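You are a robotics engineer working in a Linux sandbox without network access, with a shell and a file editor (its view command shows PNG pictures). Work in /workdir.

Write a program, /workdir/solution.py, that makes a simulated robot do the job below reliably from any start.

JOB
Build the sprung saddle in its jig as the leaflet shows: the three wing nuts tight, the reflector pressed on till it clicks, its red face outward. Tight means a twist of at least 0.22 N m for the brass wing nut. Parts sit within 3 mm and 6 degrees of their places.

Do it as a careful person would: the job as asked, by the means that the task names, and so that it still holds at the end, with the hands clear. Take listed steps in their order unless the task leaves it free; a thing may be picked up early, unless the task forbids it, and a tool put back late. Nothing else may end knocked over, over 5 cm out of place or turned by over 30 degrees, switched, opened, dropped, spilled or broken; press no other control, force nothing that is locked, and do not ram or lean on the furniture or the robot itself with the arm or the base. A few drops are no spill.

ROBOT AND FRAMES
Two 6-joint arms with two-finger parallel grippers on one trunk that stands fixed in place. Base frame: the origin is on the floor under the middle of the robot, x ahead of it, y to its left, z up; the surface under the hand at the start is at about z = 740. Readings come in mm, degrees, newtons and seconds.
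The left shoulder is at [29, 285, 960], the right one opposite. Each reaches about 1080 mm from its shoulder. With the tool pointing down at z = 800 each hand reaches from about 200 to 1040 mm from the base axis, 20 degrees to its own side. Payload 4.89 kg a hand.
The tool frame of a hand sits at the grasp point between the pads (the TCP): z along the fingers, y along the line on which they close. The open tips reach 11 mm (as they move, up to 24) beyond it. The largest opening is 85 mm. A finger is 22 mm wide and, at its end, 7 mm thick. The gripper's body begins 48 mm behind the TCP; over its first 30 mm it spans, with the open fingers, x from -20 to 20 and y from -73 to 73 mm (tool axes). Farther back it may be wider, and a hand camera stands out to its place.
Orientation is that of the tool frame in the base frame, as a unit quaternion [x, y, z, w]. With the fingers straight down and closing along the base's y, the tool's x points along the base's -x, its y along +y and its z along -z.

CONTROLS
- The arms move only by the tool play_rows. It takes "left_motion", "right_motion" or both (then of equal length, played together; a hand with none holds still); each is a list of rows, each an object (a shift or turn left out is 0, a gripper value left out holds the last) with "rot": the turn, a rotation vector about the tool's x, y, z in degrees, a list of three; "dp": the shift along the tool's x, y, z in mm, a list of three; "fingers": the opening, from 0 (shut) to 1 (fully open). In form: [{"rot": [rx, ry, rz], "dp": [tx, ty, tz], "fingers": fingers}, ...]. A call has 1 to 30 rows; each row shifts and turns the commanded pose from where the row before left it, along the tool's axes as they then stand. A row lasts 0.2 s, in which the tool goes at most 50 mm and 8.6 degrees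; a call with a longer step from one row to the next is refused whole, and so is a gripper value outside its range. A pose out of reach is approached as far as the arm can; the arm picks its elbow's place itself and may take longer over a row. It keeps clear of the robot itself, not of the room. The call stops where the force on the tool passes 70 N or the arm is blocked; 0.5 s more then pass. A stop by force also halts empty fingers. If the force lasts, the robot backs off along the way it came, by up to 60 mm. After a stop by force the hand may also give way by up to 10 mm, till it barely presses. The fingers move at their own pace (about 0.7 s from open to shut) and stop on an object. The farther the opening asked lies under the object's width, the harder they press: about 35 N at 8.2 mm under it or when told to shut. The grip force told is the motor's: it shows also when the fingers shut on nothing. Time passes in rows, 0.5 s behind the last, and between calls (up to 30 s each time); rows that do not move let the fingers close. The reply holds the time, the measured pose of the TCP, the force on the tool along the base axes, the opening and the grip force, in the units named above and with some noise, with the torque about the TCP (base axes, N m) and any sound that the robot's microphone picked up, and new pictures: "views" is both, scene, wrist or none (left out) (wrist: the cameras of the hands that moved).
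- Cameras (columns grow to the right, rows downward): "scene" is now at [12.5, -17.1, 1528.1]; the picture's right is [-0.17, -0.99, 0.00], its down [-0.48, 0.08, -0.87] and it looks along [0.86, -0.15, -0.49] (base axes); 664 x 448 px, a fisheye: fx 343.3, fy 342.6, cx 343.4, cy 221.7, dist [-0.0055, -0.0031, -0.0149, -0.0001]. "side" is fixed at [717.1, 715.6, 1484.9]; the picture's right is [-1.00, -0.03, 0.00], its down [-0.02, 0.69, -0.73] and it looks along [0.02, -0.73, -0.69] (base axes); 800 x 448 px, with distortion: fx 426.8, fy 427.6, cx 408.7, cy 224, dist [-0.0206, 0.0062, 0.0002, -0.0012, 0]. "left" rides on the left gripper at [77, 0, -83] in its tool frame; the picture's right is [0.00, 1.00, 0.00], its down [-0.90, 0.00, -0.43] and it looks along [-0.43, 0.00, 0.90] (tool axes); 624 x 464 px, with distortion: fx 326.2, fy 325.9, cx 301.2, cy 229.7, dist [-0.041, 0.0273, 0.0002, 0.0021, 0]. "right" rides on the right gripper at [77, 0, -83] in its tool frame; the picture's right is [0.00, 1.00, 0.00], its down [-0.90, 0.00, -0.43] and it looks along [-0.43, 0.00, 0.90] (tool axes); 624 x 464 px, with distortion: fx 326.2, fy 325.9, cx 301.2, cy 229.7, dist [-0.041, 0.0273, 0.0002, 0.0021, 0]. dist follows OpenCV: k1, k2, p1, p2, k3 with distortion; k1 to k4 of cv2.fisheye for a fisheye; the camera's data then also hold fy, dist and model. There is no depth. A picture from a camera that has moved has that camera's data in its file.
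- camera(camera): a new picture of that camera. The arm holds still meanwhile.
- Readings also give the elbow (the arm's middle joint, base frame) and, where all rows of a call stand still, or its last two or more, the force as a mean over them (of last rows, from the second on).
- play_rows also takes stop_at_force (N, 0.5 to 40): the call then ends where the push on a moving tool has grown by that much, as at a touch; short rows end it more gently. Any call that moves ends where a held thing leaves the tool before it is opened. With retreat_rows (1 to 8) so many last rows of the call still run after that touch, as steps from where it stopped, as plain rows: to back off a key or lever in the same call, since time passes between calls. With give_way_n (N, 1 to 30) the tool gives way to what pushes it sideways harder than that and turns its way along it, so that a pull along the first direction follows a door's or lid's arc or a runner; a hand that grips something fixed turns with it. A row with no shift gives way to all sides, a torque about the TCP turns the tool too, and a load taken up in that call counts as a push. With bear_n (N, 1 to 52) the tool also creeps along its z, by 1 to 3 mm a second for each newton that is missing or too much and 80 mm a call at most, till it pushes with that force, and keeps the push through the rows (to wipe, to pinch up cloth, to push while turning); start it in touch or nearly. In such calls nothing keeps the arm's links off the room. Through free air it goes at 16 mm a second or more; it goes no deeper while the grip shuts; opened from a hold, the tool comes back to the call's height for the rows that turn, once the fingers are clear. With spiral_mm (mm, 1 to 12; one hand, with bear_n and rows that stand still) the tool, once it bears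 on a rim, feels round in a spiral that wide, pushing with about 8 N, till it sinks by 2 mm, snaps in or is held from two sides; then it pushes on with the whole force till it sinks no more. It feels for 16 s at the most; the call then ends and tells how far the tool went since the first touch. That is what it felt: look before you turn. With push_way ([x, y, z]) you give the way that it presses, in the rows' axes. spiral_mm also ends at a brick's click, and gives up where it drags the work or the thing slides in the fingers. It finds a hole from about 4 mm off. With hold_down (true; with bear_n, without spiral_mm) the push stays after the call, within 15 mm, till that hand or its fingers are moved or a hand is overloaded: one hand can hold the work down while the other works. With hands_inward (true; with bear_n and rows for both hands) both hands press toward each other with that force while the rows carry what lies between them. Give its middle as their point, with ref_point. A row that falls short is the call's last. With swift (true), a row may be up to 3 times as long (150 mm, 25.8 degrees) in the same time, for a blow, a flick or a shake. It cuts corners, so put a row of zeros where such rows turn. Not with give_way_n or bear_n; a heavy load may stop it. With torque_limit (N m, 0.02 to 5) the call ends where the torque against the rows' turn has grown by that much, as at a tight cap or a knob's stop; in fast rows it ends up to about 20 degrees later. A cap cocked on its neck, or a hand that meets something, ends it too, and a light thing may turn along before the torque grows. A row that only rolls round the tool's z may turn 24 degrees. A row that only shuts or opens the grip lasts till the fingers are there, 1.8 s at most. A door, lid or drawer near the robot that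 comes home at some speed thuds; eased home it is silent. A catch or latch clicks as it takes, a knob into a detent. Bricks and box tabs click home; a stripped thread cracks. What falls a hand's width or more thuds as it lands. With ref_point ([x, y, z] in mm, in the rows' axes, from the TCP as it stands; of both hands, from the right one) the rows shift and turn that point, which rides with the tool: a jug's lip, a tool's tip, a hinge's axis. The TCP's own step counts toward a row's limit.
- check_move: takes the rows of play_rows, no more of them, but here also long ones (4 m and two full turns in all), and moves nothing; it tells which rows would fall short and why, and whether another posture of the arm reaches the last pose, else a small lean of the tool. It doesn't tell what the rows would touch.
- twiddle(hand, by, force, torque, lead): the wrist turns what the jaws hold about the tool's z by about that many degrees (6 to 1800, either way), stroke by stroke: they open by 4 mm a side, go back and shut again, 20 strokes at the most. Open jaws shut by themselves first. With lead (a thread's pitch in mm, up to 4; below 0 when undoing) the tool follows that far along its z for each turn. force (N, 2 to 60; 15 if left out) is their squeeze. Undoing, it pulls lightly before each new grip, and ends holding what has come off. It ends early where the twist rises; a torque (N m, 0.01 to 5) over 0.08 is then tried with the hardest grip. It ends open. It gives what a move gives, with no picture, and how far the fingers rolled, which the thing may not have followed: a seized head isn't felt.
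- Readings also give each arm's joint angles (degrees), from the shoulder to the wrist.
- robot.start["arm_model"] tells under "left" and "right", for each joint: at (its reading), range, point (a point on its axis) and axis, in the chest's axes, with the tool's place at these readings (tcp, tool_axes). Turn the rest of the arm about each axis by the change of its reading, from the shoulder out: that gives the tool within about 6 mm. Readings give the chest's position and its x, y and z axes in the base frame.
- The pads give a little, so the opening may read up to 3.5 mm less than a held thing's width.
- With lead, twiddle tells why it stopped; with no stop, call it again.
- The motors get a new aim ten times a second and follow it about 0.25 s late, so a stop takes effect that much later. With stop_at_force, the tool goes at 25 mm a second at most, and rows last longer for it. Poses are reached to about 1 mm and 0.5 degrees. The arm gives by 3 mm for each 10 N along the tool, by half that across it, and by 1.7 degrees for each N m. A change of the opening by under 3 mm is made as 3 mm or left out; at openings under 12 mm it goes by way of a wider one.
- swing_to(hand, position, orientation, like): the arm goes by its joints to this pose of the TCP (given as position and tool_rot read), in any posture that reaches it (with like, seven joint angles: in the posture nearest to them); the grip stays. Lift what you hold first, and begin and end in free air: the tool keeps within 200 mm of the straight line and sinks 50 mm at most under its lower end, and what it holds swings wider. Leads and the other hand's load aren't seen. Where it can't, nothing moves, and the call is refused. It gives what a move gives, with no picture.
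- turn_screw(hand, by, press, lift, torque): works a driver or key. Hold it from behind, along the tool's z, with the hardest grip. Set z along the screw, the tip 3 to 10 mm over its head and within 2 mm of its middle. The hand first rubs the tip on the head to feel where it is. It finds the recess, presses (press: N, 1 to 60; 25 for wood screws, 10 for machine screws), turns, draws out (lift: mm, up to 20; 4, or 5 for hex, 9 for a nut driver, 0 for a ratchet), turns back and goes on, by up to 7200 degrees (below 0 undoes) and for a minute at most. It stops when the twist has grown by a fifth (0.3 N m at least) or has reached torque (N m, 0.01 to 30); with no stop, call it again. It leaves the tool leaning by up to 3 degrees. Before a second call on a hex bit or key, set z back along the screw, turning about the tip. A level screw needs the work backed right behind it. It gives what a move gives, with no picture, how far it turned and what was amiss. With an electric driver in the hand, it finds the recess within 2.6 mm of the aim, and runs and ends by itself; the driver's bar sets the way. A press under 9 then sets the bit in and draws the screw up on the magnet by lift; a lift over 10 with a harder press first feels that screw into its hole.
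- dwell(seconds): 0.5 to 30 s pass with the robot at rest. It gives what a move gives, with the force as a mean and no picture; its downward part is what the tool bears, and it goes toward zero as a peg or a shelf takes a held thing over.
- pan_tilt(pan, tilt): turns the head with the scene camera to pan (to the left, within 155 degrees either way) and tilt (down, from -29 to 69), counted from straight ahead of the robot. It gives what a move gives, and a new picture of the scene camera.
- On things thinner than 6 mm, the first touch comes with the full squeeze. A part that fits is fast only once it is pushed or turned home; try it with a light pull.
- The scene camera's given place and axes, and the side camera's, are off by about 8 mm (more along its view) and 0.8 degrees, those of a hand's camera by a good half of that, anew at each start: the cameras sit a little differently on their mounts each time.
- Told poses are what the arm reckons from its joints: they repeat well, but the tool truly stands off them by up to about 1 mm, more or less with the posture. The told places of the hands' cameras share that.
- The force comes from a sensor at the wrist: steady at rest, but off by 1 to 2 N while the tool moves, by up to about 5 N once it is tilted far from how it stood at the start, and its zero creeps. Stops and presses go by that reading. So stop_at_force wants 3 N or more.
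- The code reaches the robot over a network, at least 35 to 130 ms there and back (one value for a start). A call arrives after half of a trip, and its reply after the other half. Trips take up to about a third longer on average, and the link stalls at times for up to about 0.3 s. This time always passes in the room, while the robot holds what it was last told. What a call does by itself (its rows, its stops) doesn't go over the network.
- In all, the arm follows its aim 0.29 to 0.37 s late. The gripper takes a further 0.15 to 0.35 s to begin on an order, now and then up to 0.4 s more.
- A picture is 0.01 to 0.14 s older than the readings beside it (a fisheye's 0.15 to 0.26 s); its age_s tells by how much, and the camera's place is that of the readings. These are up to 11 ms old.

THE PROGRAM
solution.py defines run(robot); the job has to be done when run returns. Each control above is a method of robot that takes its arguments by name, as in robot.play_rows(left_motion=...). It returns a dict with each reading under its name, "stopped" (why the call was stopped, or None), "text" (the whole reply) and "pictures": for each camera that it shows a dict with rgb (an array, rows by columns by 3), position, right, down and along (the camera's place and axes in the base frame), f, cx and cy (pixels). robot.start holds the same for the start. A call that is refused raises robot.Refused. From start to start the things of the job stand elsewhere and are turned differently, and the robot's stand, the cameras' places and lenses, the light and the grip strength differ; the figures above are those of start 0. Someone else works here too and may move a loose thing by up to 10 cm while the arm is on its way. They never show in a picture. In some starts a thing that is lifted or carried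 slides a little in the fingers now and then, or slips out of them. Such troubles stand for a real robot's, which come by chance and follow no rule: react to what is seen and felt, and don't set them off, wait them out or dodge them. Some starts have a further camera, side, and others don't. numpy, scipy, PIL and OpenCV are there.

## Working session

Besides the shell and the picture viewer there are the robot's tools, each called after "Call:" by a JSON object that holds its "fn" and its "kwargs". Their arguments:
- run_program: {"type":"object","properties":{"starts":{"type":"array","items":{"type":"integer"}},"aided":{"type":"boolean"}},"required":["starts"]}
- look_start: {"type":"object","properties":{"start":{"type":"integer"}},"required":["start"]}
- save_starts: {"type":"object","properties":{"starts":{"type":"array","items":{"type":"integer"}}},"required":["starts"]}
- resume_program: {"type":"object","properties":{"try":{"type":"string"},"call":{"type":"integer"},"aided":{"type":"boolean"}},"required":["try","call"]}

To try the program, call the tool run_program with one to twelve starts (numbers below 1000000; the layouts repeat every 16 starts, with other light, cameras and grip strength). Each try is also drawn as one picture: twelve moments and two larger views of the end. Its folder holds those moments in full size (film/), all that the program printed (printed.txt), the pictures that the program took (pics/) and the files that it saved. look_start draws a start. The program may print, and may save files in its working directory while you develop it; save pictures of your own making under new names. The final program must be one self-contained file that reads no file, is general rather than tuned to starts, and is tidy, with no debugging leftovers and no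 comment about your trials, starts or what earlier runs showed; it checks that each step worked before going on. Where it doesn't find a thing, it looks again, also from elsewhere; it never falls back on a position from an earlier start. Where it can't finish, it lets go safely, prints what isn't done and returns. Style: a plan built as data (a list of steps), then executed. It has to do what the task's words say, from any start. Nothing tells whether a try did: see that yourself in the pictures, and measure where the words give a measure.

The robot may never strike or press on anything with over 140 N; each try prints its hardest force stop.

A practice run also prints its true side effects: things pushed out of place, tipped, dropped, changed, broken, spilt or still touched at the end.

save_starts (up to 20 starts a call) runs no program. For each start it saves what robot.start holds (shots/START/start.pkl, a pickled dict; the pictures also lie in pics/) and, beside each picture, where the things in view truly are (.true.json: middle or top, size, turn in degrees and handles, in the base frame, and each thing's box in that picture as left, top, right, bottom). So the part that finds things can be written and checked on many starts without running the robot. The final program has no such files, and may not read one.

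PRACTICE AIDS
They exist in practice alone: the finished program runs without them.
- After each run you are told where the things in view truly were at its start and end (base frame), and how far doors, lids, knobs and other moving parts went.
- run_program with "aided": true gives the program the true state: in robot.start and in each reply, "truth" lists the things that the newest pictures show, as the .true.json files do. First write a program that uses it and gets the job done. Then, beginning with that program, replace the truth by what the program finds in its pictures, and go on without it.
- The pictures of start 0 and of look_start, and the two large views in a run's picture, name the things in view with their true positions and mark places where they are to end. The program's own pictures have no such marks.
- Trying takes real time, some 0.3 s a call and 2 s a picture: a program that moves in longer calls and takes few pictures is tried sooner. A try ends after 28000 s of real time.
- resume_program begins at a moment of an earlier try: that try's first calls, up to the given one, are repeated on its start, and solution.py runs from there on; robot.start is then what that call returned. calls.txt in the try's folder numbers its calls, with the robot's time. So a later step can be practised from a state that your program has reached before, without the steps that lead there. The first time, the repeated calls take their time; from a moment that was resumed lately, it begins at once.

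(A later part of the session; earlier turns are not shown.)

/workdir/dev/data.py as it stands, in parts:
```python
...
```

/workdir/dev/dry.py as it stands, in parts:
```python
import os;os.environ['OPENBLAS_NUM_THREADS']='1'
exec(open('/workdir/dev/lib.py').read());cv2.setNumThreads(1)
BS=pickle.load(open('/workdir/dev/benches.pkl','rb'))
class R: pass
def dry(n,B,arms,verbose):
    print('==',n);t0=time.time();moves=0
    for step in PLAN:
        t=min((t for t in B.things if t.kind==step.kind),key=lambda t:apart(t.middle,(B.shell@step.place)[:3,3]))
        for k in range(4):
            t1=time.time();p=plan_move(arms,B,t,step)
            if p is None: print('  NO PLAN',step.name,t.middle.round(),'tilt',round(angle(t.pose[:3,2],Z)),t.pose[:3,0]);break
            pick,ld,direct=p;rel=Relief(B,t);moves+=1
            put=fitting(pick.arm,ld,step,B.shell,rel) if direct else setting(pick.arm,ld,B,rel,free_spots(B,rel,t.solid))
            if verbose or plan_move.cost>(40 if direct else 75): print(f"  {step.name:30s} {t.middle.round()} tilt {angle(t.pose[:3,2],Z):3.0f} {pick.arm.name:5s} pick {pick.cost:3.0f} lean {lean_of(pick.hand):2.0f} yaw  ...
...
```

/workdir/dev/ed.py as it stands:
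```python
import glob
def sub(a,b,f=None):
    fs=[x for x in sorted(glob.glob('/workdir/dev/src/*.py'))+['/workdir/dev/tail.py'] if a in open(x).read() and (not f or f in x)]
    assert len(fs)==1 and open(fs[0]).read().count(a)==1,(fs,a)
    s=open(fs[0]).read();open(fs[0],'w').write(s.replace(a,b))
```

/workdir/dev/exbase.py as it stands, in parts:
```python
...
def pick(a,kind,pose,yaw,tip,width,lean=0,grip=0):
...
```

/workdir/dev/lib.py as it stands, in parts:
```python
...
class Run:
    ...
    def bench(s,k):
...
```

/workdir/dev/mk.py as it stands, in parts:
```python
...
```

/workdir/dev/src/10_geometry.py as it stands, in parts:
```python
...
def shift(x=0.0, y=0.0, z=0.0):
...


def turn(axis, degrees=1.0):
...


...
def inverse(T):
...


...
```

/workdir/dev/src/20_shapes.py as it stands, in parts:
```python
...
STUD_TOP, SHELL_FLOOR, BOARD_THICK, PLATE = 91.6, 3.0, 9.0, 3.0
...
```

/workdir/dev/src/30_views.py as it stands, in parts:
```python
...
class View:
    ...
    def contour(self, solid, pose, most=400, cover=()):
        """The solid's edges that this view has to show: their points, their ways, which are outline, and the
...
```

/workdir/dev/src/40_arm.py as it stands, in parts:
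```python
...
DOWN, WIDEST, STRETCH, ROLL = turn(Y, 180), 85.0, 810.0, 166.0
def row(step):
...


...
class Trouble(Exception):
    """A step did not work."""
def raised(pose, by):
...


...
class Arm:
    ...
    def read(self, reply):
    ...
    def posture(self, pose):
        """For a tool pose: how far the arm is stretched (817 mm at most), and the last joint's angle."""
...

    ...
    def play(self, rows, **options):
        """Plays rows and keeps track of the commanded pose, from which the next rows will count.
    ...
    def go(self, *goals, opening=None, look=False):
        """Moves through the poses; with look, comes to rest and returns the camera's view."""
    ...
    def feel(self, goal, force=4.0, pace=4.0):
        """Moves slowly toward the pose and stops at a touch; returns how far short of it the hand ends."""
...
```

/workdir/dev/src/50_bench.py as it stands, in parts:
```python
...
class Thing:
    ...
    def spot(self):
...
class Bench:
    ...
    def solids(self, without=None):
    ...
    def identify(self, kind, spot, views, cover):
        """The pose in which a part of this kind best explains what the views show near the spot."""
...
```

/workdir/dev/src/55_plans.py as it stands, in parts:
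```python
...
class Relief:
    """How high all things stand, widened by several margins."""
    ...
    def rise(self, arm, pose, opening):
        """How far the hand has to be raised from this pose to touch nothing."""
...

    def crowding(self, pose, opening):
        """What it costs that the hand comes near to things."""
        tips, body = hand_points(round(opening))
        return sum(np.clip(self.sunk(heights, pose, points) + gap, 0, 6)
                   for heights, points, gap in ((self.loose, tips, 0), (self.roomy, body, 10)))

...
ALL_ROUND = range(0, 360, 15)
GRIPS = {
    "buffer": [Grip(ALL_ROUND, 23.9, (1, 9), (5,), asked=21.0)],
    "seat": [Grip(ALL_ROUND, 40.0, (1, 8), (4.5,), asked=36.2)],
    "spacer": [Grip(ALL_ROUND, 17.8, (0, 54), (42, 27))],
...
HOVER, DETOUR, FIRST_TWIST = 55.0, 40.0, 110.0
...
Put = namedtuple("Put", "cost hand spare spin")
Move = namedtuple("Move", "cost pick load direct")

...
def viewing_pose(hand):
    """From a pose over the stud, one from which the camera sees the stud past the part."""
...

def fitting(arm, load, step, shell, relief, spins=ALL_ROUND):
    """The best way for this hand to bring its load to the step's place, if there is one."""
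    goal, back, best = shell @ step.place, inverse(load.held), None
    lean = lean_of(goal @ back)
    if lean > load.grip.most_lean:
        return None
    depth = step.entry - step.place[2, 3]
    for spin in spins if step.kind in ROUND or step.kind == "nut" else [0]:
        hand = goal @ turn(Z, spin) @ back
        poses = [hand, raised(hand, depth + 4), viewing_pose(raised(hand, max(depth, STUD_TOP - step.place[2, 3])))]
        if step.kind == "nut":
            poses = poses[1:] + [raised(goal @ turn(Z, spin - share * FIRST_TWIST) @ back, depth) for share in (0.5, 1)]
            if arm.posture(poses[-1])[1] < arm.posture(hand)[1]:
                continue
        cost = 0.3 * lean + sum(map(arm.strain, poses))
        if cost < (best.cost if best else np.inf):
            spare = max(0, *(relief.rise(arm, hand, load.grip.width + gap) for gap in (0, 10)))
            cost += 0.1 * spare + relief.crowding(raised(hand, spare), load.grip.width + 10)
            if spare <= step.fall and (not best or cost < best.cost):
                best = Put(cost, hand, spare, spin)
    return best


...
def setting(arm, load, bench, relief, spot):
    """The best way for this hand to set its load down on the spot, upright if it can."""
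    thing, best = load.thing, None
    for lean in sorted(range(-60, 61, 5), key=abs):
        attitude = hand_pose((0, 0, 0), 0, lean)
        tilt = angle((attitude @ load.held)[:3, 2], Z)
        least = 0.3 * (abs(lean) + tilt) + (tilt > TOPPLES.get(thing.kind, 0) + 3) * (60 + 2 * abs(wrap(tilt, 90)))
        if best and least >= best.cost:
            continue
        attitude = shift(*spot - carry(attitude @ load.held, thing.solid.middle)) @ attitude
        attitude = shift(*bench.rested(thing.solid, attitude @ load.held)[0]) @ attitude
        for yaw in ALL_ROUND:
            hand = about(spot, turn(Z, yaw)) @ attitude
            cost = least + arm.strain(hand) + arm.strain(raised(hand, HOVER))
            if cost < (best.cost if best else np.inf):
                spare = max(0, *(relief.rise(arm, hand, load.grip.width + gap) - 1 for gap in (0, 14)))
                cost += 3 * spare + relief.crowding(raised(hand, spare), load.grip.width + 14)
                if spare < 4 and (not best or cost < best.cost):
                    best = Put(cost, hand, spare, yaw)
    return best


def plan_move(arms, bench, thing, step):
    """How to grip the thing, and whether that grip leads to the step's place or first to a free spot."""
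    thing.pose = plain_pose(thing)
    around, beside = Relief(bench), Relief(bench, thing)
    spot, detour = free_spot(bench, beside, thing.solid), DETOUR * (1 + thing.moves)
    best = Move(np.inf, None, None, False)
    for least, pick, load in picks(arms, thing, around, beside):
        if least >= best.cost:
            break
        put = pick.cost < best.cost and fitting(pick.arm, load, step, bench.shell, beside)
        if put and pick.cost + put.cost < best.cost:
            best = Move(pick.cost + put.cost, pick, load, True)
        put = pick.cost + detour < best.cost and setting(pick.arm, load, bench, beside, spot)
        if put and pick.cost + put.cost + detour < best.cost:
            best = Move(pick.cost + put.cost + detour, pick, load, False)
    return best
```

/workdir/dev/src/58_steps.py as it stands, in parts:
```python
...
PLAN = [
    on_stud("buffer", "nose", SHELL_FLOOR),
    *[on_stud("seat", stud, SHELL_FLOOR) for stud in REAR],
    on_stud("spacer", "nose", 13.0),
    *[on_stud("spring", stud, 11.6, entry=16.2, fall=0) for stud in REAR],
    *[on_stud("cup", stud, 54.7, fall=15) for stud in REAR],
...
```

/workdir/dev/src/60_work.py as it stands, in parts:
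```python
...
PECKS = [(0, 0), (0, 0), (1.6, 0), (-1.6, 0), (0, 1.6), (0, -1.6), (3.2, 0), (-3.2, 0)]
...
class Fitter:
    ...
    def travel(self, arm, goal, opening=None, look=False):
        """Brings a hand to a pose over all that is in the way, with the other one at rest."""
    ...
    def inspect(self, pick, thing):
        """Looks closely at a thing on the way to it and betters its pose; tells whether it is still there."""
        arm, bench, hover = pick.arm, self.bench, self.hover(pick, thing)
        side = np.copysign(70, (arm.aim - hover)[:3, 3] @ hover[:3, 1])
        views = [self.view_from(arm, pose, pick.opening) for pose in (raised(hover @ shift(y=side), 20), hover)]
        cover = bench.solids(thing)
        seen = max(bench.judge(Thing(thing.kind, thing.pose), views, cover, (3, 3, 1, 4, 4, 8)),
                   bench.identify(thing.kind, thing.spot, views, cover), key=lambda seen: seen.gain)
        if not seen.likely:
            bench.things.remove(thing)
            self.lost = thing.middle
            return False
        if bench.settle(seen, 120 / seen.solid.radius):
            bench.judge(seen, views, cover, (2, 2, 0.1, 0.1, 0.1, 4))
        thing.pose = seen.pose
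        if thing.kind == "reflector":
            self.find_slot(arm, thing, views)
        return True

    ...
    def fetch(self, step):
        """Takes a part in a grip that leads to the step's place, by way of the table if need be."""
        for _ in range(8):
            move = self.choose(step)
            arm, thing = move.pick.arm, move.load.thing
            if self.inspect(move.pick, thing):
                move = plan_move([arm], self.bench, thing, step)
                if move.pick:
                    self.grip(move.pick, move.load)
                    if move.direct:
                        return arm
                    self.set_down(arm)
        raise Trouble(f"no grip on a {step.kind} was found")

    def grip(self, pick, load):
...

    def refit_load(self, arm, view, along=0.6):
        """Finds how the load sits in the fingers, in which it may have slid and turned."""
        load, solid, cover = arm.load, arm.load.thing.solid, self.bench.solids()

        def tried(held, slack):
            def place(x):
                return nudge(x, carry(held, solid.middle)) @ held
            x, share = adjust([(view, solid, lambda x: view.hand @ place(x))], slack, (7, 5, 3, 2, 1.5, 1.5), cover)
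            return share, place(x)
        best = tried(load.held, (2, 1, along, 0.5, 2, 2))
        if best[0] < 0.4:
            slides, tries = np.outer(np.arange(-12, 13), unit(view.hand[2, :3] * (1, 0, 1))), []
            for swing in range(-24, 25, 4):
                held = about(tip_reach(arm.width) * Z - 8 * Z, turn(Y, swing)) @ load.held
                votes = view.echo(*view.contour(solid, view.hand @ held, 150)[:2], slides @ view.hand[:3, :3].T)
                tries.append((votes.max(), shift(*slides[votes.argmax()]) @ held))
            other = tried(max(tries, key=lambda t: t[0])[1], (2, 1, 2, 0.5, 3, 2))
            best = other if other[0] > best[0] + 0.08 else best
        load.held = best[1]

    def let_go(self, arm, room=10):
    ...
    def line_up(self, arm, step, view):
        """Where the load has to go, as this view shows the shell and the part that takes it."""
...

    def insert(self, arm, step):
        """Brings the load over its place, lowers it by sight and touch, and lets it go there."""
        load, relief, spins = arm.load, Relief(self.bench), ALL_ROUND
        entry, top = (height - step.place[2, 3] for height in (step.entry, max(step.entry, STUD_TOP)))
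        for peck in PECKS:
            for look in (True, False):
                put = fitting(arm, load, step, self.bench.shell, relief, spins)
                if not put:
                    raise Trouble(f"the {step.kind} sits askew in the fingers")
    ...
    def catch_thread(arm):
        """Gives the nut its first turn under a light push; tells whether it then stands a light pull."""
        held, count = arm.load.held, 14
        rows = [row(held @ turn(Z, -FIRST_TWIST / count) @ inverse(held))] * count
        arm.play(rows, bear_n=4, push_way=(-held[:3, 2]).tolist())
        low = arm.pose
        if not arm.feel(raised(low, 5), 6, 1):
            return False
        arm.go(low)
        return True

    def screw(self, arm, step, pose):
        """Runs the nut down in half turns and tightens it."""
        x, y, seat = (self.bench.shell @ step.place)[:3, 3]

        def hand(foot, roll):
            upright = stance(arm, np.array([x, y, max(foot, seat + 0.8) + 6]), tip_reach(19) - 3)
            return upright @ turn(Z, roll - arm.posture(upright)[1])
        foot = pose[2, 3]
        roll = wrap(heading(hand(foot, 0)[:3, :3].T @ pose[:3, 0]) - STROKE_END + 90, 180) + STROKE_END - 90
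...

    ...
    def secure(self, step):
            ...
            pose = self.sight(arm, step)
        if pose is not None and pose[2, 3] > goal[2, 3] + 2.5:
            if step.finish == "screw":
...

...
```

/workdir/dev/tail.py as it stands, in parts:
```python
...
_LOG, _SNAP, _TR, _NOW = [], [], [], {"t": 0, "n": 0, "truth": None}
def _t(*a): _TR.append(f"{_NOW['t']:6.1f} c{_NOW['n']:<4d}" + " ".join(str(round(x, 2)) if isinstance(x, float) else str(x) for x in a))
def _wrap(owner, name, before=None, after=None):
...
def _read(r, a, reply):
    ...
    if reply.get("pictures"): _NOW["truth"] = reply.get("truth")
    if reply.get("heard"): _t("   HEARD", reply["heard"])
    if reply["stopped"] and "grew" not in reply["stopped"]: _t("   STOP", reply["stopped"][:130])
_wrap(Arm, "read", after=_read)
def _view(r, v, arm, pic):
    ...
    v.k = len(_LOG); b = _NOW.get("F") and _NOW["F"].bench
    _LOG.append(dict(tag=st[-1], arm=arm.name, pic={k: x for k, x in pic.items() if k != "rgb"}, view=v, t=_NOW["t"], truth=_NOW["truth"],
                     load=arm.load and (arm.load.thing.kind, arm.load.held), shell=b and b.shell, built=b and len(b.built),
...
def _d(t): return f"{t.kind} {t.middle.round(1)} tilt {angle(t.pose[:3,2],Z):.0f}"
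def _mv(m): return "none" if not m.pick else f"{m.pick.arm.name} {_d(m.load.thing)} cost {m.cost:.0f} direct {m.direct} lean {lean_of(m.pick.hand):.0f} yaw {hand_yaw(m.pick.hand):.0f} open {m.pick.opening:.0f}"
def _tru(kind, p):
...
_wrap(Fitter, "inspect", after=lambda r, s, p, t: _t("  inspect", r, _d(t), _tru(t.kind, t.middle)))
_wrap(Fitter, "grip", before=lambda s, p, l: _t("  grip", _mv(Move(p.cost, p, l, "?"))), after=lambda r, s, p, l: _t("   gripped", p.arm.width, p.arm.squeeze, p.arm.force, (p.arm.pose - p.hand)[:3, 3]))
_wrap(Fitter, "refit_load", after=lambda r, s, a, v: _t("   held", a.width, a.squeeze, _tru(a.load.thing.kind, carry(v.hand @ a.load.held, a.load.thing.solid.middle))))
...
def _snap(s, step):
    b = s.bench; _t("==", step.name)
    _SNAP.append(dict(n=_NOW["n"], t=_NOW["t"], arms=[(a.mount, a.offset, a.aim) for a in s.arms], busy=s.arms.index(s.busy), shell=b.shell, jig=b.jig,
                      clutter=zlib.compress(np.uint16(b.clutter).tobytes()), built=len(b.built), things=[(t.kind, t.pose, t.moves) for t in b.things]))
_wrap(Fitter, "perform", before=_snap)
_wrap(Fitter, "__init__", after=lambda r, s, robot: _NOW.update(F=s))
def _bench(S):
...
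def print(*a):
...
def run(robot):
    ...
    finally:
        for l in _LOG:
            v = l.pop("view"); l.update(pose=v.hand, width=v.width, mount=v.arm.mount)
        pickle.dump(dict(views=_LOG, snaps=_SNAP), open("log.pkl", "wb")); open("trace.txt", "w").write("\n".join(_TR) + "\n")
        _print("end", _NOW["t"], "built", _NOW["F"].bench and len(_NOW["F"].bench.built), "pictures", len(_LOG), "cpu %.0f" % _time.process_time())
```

View /workdir/tmp/a.png

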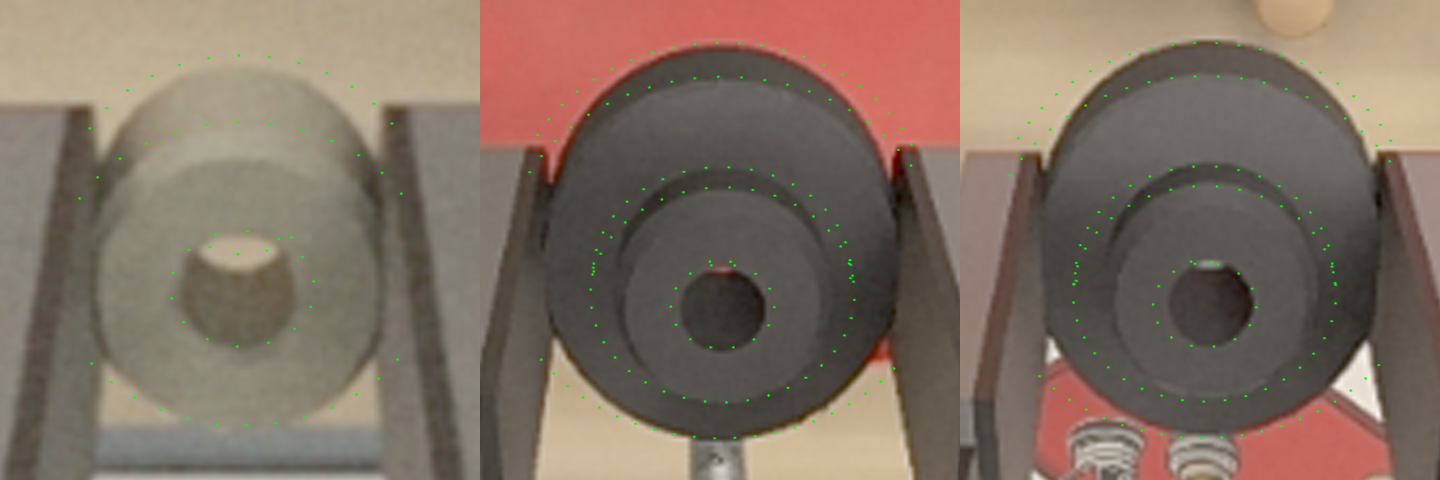

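```bash
cd /workdir; python - <<'E'
exec(open('/workdir/dev/ed.py').read())
sub('asked=21.0','asked=19.0');sub('asked=36.2','asked=34.0')
sub('Move = namedtuple("Move", "cost pick load direct")','Move = namedtuple("Move", "cost pick load put")')
sub('def fitting(arm, load, step, shell, relief, spins=ALL_ROUND):','def fitting(arm, load, step, shell, relief):')
sub('for spin in spins if step.kind','for spin in ALL_ROUND if step.kind')
sub('''            spare = max(0, *(relief.rise(arm, hand, load.grip.width + gap) for gap in (0, 10)))
''','''            spare = relief.spare(arm, hand, load.grip.width, 10)
''')
sub('''                spare = max(0, *(relief.rise(arm, hand, load.grip.width + gap) - 1 for gap in (0, 14)))
                cost += 3 * spare + relief.crowding(raised(hand, spare), load.grip.width + 14)
                if spare < 4 and (not best or cost < best.cost):''','''                spare = max(0, relief.spare(arm, hand, load.grip.width, 14) - 1)
                cost += 3 * spare + 80 * (spare > 4) + relief.crowding(raised(hand, spare), load.grip.width + 14)
                if not best or cost < best.cost:''')
sub('''    def crowding(self''','''    def spare(self, arm, pose, width, room):
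        """How far above this pose the hand has to stay to hold a thing and to let it go."""
        return max(0, self.rise(arm, pose, width), self.rise(arm, pose, width + room))

    def crowding(self''')
sub('''    """How to grip the thing, and whether that grip leads to the step's place or first to a free spot."""''','''    """How to grip the thing and put it on the step's place; with no put, it first goes to a free spot."""''')
sub('Move(np.inf, None, None, False)','Move(np.inf, None, None, None)')
sub('pick, load, True)','pick, load, put)');sub('pick, load, False)','pick, load, None)')
sub('''                    if move.direct:
                        return arm
''','''                    if move.put:
                        return move
''')
sub('''        if not seen.likely:
''','''        if not seen.likely and seen.share < 0.38:
''')
sub('''    def refit_load(self, arm, view, along=0.6):
        """Finds how the load sits in the fingers, in which it may have slid and turned."""
        load, solid, cover = arm.load, arm.load.thing.solid, self.bench.solids()
''','''    def refit_load(self, arm, view):
        """Finds how the load sits in the fingers, in which it may have slid and turned, and rubber is squashed."""
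        load, solid, cover = arm.load, arm.load.thing.solid, self.bench.solids()
        hand = view.hand @ np.diag([1, arm.width / load.grip.width if load.grip.asked else 1, 1, 1])
''')
sub('lambda x: view.hand @ place(x))], slack','lambda x: hand @ place(x))], slack')
sub('(2, 1, along, 0.5, 2, 2)','(2, 1, 0.6, 0.5, 2, 2)')
sub('view.contour(solid, view.hand @ held, 150)','view.contour(solid, hand @ held, 150)')
s=open('/workdir/dev/src/60_work.py').read()
i,j=s.index('    def insert(self'),s.index('    def screw(self')
s=s[:i]+'''    def insert(self, move, step):
        """Brings the load over its place, lowers it by sight and touch, and lets it go there."""
        arm, load, relief, goal = move.pick.arm, move.load, Relief(self.bench), self.bench.shell @ step.place
        entry, top = (height - step.place[2, 3] for height in (step.entry, max(step.entry, STUD_TOP)))

        def hand(height):
            return goal @ shift(z=height) @ turn(Z, move.put.spin) @ inverse(load.held)
        for peck in PECKS:
            view = self.travel(arm, viewing_pose(hand(top)), look=True)
            self.refit_load(arm, view)
            goal = shift(*view.hand[:2, :2] @ peck) @ self.line_up(arm, step, view)
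            spare, (stretch, roll) = relief.spare(arm, hand(0), load.grip.width, 10), arm.posture(hand(top + 6))
            if spare > step.fall + 8 or stretch > STRETCH + 5 or abs(roll) > ROLL + 5:
                raise Trouble(f"the {step.kind} sits askew in the fingers")
            arm.go(hand(top + 6))
            heights = [np.inf]
            while len(heights) < 3 or heights[-1] < heights[-2] - 0.7:
                arm.feel(hand(spare or -4), 4, 4)
                heights.append((inverse(goal) @ arm.pose @ load.held)[2, 3])
                if heights[-1] < min(spare + 10, entry - 2.5):
                    break
            if heights[-1] < entry + 1.5 and self.catch_thread(arm) if step.finish == "screw" else heights[-1] < entry - 2.5:
                return self.let_go(arm)
            if heights[-1] > entry - 1:
                load.held = shift(*np.clip(entry - heights[-1], -6, 6) * arm.pose[2, :3]) @ load.held
            if arm.feel(hand(top + 6), 10, 5) > 3:
                raise Trouble(f"the {step.kind} is caught")
        raise Trouble(f"the {step.kind} does not go on")

    @staticmethod
    def catch_thread(arm):
        """Gives the nut its first turn under a light push; tells whether it then stands a light pull."""
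        held, count = arm.load.held, 14
        arm.play([row(held @ turn(Z, -FIRST_TWIST / count) @ inverse(held))] * count, bear_n=4, push_way=list(-held[:3, 2]))
        low = arm.pose
        arm.feel(raised(low, 6), 7, 1.5)
        caught = arm.pose[2, 3] < low[2, 3] + 3
        if caught:
            arm.go(low)
        return caught

'''+s[j:]
open('/workdir/dev/src/60_work.py','w').write(s)
sub('push_way=list(-held[:3, 2])','push_way=(-held[:3, 2]).tolist()')
sub('pose[2, 3] > goal[2, 3] + 2.5','pose[2, 3] > goal[2, 3] + 3')
# dev tail
sub('''def _t(*a): _TR.append(f"{_NOW['t']:6.1f} c{_NOW['n']:<4d}" + " ".join(str(round(x, 2)) if isinstance(x, float) else str(x) for x in a))''',
'''cv2.setNumThreads(1)
_TRF = open("trace.txt", "w", buffering=1)
def _t(*a): _TRF.write(f"{_NOW['t']:6.1f} c{_NOW['n']:<4d}" + " ".join(str(round(x, 2)) if isinstance(x, float) else str(x) for x in a) + "\\n")
def _dump():
    for l in _LOG:
        a = l.pop("a", None)
        if a: l["mount"] = a.mount; l["pose"] = shift(*a.offset - l.pop("offset")) @ l["pose"]
    pickle.dump(dict(views=_LOG, snaps=_SNAP), open("log.pkl", "wb"))
import resource
_T0 = _time.time()
def _use(): return "cpu %.0f real %.0f mem %.0f" % (_time.process_time(), _time.time() - _T0, resource.getrusage(0).ru_maxrss / 1e3)''')
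sub('view=v, t=_NOW','a=arm, offset=arm.offset, pose=v.hand, width=v.width, t=_NOW')
sub('''    if reply.get("heard")''','''    if _time.time() - _T0 > 3300 or len(_LOG) > 190: raise SystemError("development limit")
    if reply.get("heard")''')
sub('''b = s.bench; _t("==", step.name)''','''b = s.bench; _t("==", step.name, _use())''')
sub('''things=[(t.kind, t.pose, t.moves) for t in b.things]))
''','''things=[(t.kind, t.pose, t.moves) for t in b.things]))
    _dump()
''')
sub('''        for l in _LOG:
            v = l.pop("view"); l.update(pose=v.hand, width=v.width, mount=v.arm.mount)
        pickle.dump(dict(views=_LOG, snaps=_SNAP), open("log.pkl", "wb")); open("trace.txt", "w").write("\\n".join(_TR) + "\\n")
''','''        _dump()
''')
sub('"cpu %.0f" % _time.process_time())','_use())')
sub('direct {m.direct}','direct {bool(m.put)}');sub('Move(p.cost, p, l, "?")','Move(p.cost, p, l, None)')
sub('''if reply["stopped"] and "grew" not in reply["stopped"]''','''if reply["stopped"] and "grew" not in reply["stopped"] and "as much as was asked" not in reply["stopped"]''')
E
cat > dev/prof.py <<'E'
exec(open('/workdir/dev/lib.py').read());cv2.setNumThreads(1)
import resource
R=Run('017_start2');r=type('R',(),{})();r.start=pickle.load(open('/workdir/shots/2/start.pkl','rb'));arms=[Arm(r,k) for k in('left','right')]
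ks=[k for k,l in enumerate(R.views) if l['tag']=='inspect'][::2]
for k in ks[:15]:
    B=R.bench(k);step=PLAN[len(B.built)];t0=time.process_time()
    ms=[plan_move(arms,B,t,step) for t in B.things if t.kind==step.kind];t1=time.process_time()
    th=min(ms,key=lambda m:m.cost).load.thing;V=[R[k],R[k+1]];s=B.identify(th.kind,th.spot,V,B.solids(th));t2=time.process_time();Relief(B);t3=time.process_time()
    print(step.name,'%.1f %.1f %.2f'%(t1-t0,t2-t1,t3-t2),'share %.2f colour %.2f gain %.0f'%(s.share,s.colour,s.gain),resource.getrusage(0).ru_maxrss//1000)
E
OPENBLAS_NUM_THREADS=1 python dev/prof.py
```

```text
buffer on the nose stud 5.5 0.3 0.01 share 0.74 colour 0.17 gain 984 219
seat on the rear right stud 2.9 0.2 0.01 share 0.75 colour 0.50 gain 2519 220
seat on the rear right stud 3.2 0.2 0.01 share 0.66 colour 0.50 gain 2148 220
seat on the rear left stud 1.0 0.2 0.01 share 0.68 colour 0.50 gain 2240 225
spacer on the nose stud 0.6 0.5 0.01 share 0.75 colour 0.36 gain 1451 227
spring on the rear right stud 0.5 0.4 0.01 share 0.47 colour 0.41 gain 774 227
spring on the rear left stud 0.1 0.5 0.01 share 0.51 colour 0.43 gain 860 227
cup on the rear right stud 0.9 0.3 0.01 share 0.49 colour 0.37 gain 926 227
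cup on the rear left stud 0.4 0.3 0.01 share 0.66 colour 0.30 gain 1277 227
frame on the studs 0.1 1.0 0.01 share 0.74 colour 0.40 gain 10888 227
buffer on the nose stud 1.3 0.4 0.01 share 0.66 colour -0.04 gain 737 227
buffer on the rear left stud 2.2 0.3 0.01 share 0.74 colour 0.27 gain 1038 227
buffer on the rear right stud 1.5 0.3 0.01 share 0.73 colour 0.13 gain 958 229
nut on the nose stud 0.6 1.1 0.01 share 0.67 colour 0.48 gain 1362 229
nut on the nose stud 0.6 0.5 0.01 share 0.73 colour 0.43 gain 1616 229
```

```bash
cd /workdir; python dev/mk.py; cd tmp; python -c "
import sys;sys.path.insert(0,'/workdir');import solution"; nohup sh -c 'for i in $(seq 60); do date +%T; ps -eo rss,pcpu,nlwp,comm --sort=-rss | head -7; sleep 60; done' > /workdir/tmp/mon.txt 2>&1 &
```

```text
(no output)
```

Call:
{"fn": "run_program", "kwargs": {"starts": [2,7,12,0], "aided": true}}

```text
start 2: the program ran to its end; ended at 1009 s after 395 calls; force stops 0; side effects: none; picture: runs/018_start2/film.png
truly, at the start (base frame, mm): rubber spring seat middle [578.0, -284.0, 746.0], turned 91.0 degrees; coil spring middle [855.0, -243.0, 773.0], turned 23.0 degrees; spring cup middle [954.0, -31.0, 755.0], turned -29.0 degrees; rubber spring seat middle [773.0, -493.0, 746.0], turned -105.0 degrees; coil spring middle [792.0, -430.0, 773.0], turned 179.0 degrees; spring cup middle [806.0, -312.0, 755.0], turned -177.0 degrees; cream rubber buffer middle [710.0, 136.0, 754.0], turned -55.0 degrees; cream rubber buffer middle [629.0, 303.0, 745.0], turned 125.0 degrees; cream rubber buffer middle [760.0, 161.0, 754.0], turned -172.0 degrees; cream rubber buffer middle [780.0, 204.0, 754.0], turned -169.0 degrees; brass nose spacer middle [802.0,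 346.0, 776.0], turned -86.0 degrees; black saddle frame middle [902.0, 229.0, 766.0], turned -90.0 degrees; seat post middle [735.0, 305.0, 801.0], turned -90.0 degrees; red post collar middle [625.0, 162.0, 747.0], turned -32.0 degrees; brass wing nut middle [718.0, -389.0, 760.0], turned 33.0 degrees; brass wing nut middle [884.0, -404.0, 760.0], turned 106.0 degrees
truly, at the end (base frame, mm): rubber spring seat middle [874.0, -108.0, 758.0], turned 105.0 degrees; coil spring middle [784.0, -108.0, 784.0], turned 37.0 degrees; spring cup middle [784.0, -107.0, 810.0], turned -31.0 degrees; rubber spring seat middle [784.0, -107.0, 758.0], turned -28.0 degrees; coil spring middle [874.0, -108.0, 784.0], turned 119.0 degrees; spring cup middle [874.0, -108.0, 810.0], turned -162.0 degrees; cream rubber buffer middle [831.0, 41.0, 757.0], turned -51.0 degrees; cream rubber buffer middle [831.0, 41.0, 825.0], turned 107.0 degrees; cream rubber buffer middle [784.0, -107.0, 824.0], turned 170.0 degrees; cream rubber buffer middle [874.0, -108.0, 824.0], turned 159.0 degrees; brass nose spacer middle [831.0, 41.0, 789.0], turned -101.0 degrees; black saddle frame middle [829.0, -53.0, 833.0], turned -91.0 degrees; seat post middle [829.0, -46.0, 872.0], turned -122.0 degrees; red post collar middle [829.0, -45.0, 857.0], turned -144.0 degrees; brass wing nut middle [784.0, -107.0, 840.0], turned 120.0 degrees; brass wing nut middle [874.0, -108.0, 840.0], turned -20.0 degrees
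end 1008.5 built 18 pictures 101 cpu 67 real 2157 mem 432

start 7: the program ran to its end; ended at 1064 s after 425 calls; force stops 0; side effects: none; picture: runs/018_start7/film.png
truly, at the start (base frame, mm): rubber spring seat middle [585.0, -255.0, 746.0], turned 146.0 degrees; coil spring middle [944.0, -206.0, 773.0], turned 115.0 degrees; spring cup middle [878.0, -196.0, 755.0], turned 33.0 degrees; rubber spring seat middle [697.0, -196.0, 755.0], turned -35.0 degrees; coil spring middle [963.0, -325.0, 773.0], turned 76.0 degrees; spring cup middle [841.0, -383.0, 755.0], turned -158.0 degrees; cream rubber buffer middle [744.0, 183.0, 754.0], turned -84.0 degrees; cream rubber buffer middle [739.0, 313.0, 754.0], turned -73.0 degrees; cream rubber buffer middle [788.0, 185.0, 754.0], turned -90.0 degrees; cream rubber buffer middle [810.0, 396.0, 754.0], turned 63.0 degrees; brass nose spacer middle [800.0, 355.0, 776.0], turned -90.0 degrees; black saddle frame middle [902.0, 279.0, 766.0], turned -90.0 degrees; seat post middle [735.0, 355.0, 801.0], turned -90.0 degrees; red post collar middle [568.0, 283.0, 747.0], turned 50.0 degrees; brass wing nut middle [777.0, -197.0, 760.0], turned -63.0 degrees; brass wing nut middle [959.0, -270.0, 760.0], turned 161.0 degrees
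truly, at the end (base frame, mm): rubber spring seat middle [784.0, -56.0, 758.0], turned 159.0 degrees; coil spring middle [783.0, -56.0, 784.0], turned 129.0 degrees; spring cup middle [874.0, -57.0, 810.0], turned 49.0 degrees; rubber spring seat middle [874.0, -57.0, 758.0], turned -150.0 degrees; coil spring middle [873.0, -57.0, 784.0], turned 90.0 degrees; spring cup middle [784.0, -56.0, 810.0], turned -143.0 degrees; cream rubber buffer middle [830.0, 92.0, 757.0], turned -97.0 degrees; cream rubber buffer middle [873.0, -57.0, 824.0], turned -179.0 degrees; cream rubber buffer middle [831.0, 91.0, 825.0], turned -60.0 degrees; cream rubber buffer middle [784.0, -56.0, 824.0], turned -42.0 degrees; brass nose spacer middle [830.0, 92.0, 789.0], turned -93.0 degrees; black saddle frame middle [830.0, -1.0, 833.0], turned -91.0 degrees; seat post middle [831.0, 6.0, 872.0], turned -105.0 degrees; red post collar middle [830.0, 6.0, 857.0], turned 31.0 degrees; brass wing nut middle [831.0, 92.0, 841.0], turned -36.0 degrees; brass wing nut middle [874.0, -57.0, 840.0], turned -62.0 degrees
972 Trouble: the reflector left the right hand
end 1064.4 built 18 pictures 118 cpu 77 real 2061 mem 432

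start 12: the program ran to its end; ended at 979 s after 404 calls; force stops 0; side effects: none; picture: runs/018_start12/film.png
truly, at the start (base frame, mm): rubber spring seat middle [755.0, -362.0, 746.0], turned -5.0 degrees; coil spring middle [877.0, -100.0, 773.0], turned 96.0 degrees; spring cup middle [947.0, -75.0, 755.0], turned -161.0 degrees; rubber spring seat middle [652.0, -133.0, 746.0], turned 61.0 degrees; coil spring middle [948.0, -162.0, 773.0], turned 73.0 degrees; spring cup middle [871.0, -262.0, 755.0], turned -8.0 degrees; cream rubber buffer middle [708.0, 290.0, 754.0], turned 139.0 degrees; cream rubber buffer middle [555.0, 343.0, 745.0], turned -62.0 degrees; cream rubber buffer middle [787.0, 324.0, 754.0], turned -44.0 degrees; cream rubber buffer middle [694.0, 246.0, 754.0], turned -72.0 degrees; brass nose spacer middle [780.0, 457.0, 776.0], turned -78.0 degrees; black saddle frame middle [900.0, 432.0, 766.0], turned -89.0 degrees; seat post middle [735.0, 455.0, 801.0], turned -90.0 degrees; red post collar middle [698.0, 400.0, 756.0], turned -14.0 degrees; brass wing nut middle [694.0, -276.0, 760.0], turned -131.0 degrees; brass wing nut middle [797.0, -218.0, 760.0], turned -107.0 degrees
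truly, at the end (base frame, mm): rubber spring seat middle [784.0, 43.0, 758.0], turned 86.0 degrees; coil spring middle [873.0, 42.0, 784.0], turned 93.0 degrees; spring cup middle [874.0, 42.0, 810.0], turned -159.0 degrees; rubber spring seat middle [874.0, 42.0, 758.0], turned 59.0 degrees; coil spring middle [784.0, 42.0, 784.0], turned 87.0 degrees; spring cup middle [784.0, 43.0, 810.0], turned 60.0 degrees; cream rubber buffer middle [784.0, 44.0, 824.0], turned 125.0 degrees; cream rubber buffer middle [874.0, 42.0, 824.0], turned -123.0 degrees; cream rubber buffer middle [831.0, 191.0, 757.0], turned -40.0 degrees; cream rubber buffer middle [831.0, 191.0, 825.0], turned -105.0 degrees; brass nose spacer middle [831.0, 191.0, 789.0], turned -86.0 degrees; black saddle frame middle [830.0, 98.0, 833.0], turned -91.0 degrees; seat post middle [831.0, 105.0, 872.0], turned -121.0 degrees; red post collar middle [830.0, 105.0, 857.0], turned -52.0 degrees; brass wing nut middle [784.0, 43.0, 840.0], turned -34.0 degrees; brass wing nut middle [831.0, 191.0, 841.0], turned 9.0 degrees
278 Trouble: the cup left the right hand
end 979.1 built 18 pictures 106 cpu 65 real 1983 mem 428

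start 0: the program ran to its end; ended at 1036 s after 419 calls; force stops 0; side effects: none; picture: runs/018_start0/film.png
truly, at the start (base frame, mm): rubber spring seat middle [684.0, -394.0, 755.0], turned 118.0 degrees; coil spring middle [961.0, 39.0, 773.0], turned -87.0 degrees; spring cup middle [900.0, -181.0, 755.0], turned -42.0 degrees; rubber spring seat middle [715.0, -268.0, 755.0], turned 57.0 degrees; coil spring middle [905.0, -445.0, 756.0], turned -6.0 degrees; spring cup middle [884.0, -330.0, 755.0], turned 50.0 degrees; cream rubber buffer middle [713.0, 183.0, 754.0], turned -124.0 degrees; cream rubber buffer middle [587.0, 199.0, 745.0], turned 24.0 degrees; cream rubber buffer middle [766.0, 204.0, 754.0], turned 77.0 degrees; cream rubber buffer middle [779.0, 263.0, 754.0], turned -100.0 degrees; brass nose spacer middle [791.0, 398.0, 776.0], turned -102.0 degrees; black saddle frame middle [977.0, 299.0, 766.0], turned -179.0 degrees; seat post middle [735.0, 355.0, 801.0], turned -90.0 degrees; red post collar middle [601.0, 276.0, 747.0], turned 140.0 degrees; brass wing nut middle [681.0, -209.0, 760.0], turned -21.0 degrees; brass wing nut middle [795.0, -278.0, 760.0], turned -126.0 degrees
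truly, at the end (base frame, mm): rubber spring seat middle [874.0, -58.0, 758.0], turned 102.0 degrees; coil spring middle [875.0, -58.0, 784.0], turned -90.0 degrees; spring cup middle [874.0, -58.0, 810.0], turned -42.0 degrees; rubber spring seat middle [784.0, -57.0, 758.0], turned 71.0 degrees; coil spring middle [783.0, -57.0, 784.0], turned -61.0 degrees; spring cup middle [784.0, -57.0, 810.0], turned 63.0 degrees; cream rubber buffer middle [832.0, 91.0, 825.0], turned -125.0 degrees; cream rubber buffer middle [784.0, -57.0, 824.0], turned -6.0 degrees; cream rubber buffer middle [874.0, -58.0, 824.0], turned 58.0 degrees; cream rubber buffer middle [831.0, 90.0, 757.0], turned -120.0 degrees; brass nose spacer middle [831.0, 91.0, 789.0], turned -127.0 degrees; black saddle frame middle [830.0, -3.0, 833.0], turned -91.0 degrees; seat post middle [830.0, 4.0, 872.0], turned -105.0 degrees; red post collar middle [831.0, 4.0, 857.0], turned 135.0 degrees; brass wing nut middle [831.0, 90.0, 841.0], turned -26.0 degrees; brass wing nut middle [784.0, -57.0, 840.0], turned -51.0 degrees
end 1036.5 built 18 pictures 105 cpu 72 real 2036 mem 432
```

```bash
cd /workdir; ls; ls runs | tail -20; wc -l dev/src/*.py dev/*.py; ls runs/018_start7
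```

```text
dev
pics
runs
shots
solution.py
start0
tmp
007_start8
007_start9
008_start18
009_start18
010_start18
011_start18
012_start18
013_start18
014_start18
015_start18
016_start2
016_start7
017_start0
017_start12
017_start2
017_start7
018_start0
018_start12
018_start2
018_start7
   218 dev/src/10_geometry.py
   103 dev/src/20_shapes.py
   169 dev/src/30_views.py
    52 dev/src/35_paints.py
   155 dev/src/40_arm.py
   233 dev/src/50_bench.py
   238 dev/src/55_plans.py
    27 dev/src/58_steps.py
   391 dev/src/60_work.py
    55 dev/ba.py
    14 dev/data.py
    22 dev/det.py
    84 dev/dims.py
    24 dev/dry.py
     5 dev/ed.py
    76 dev/ex1.py
    11 dev/ex2.py
    23 dev/ex3.py
     9 dev/ex4.py
    22 dev/ex5.py
     8 dev/ex6.py
    64 dev/exbase.py
    36 dev/exlib.py
     4 dev/fake.py
    93 dev/lib.py
     8 dev/mk.py
     9 dev/prof.py
    26 dev/rect.py
   101 dev/tail.py
  2280 total
calls.txt
film
film.png
log.pkl
pics
printed.txt
solution.py
trace.txt
```

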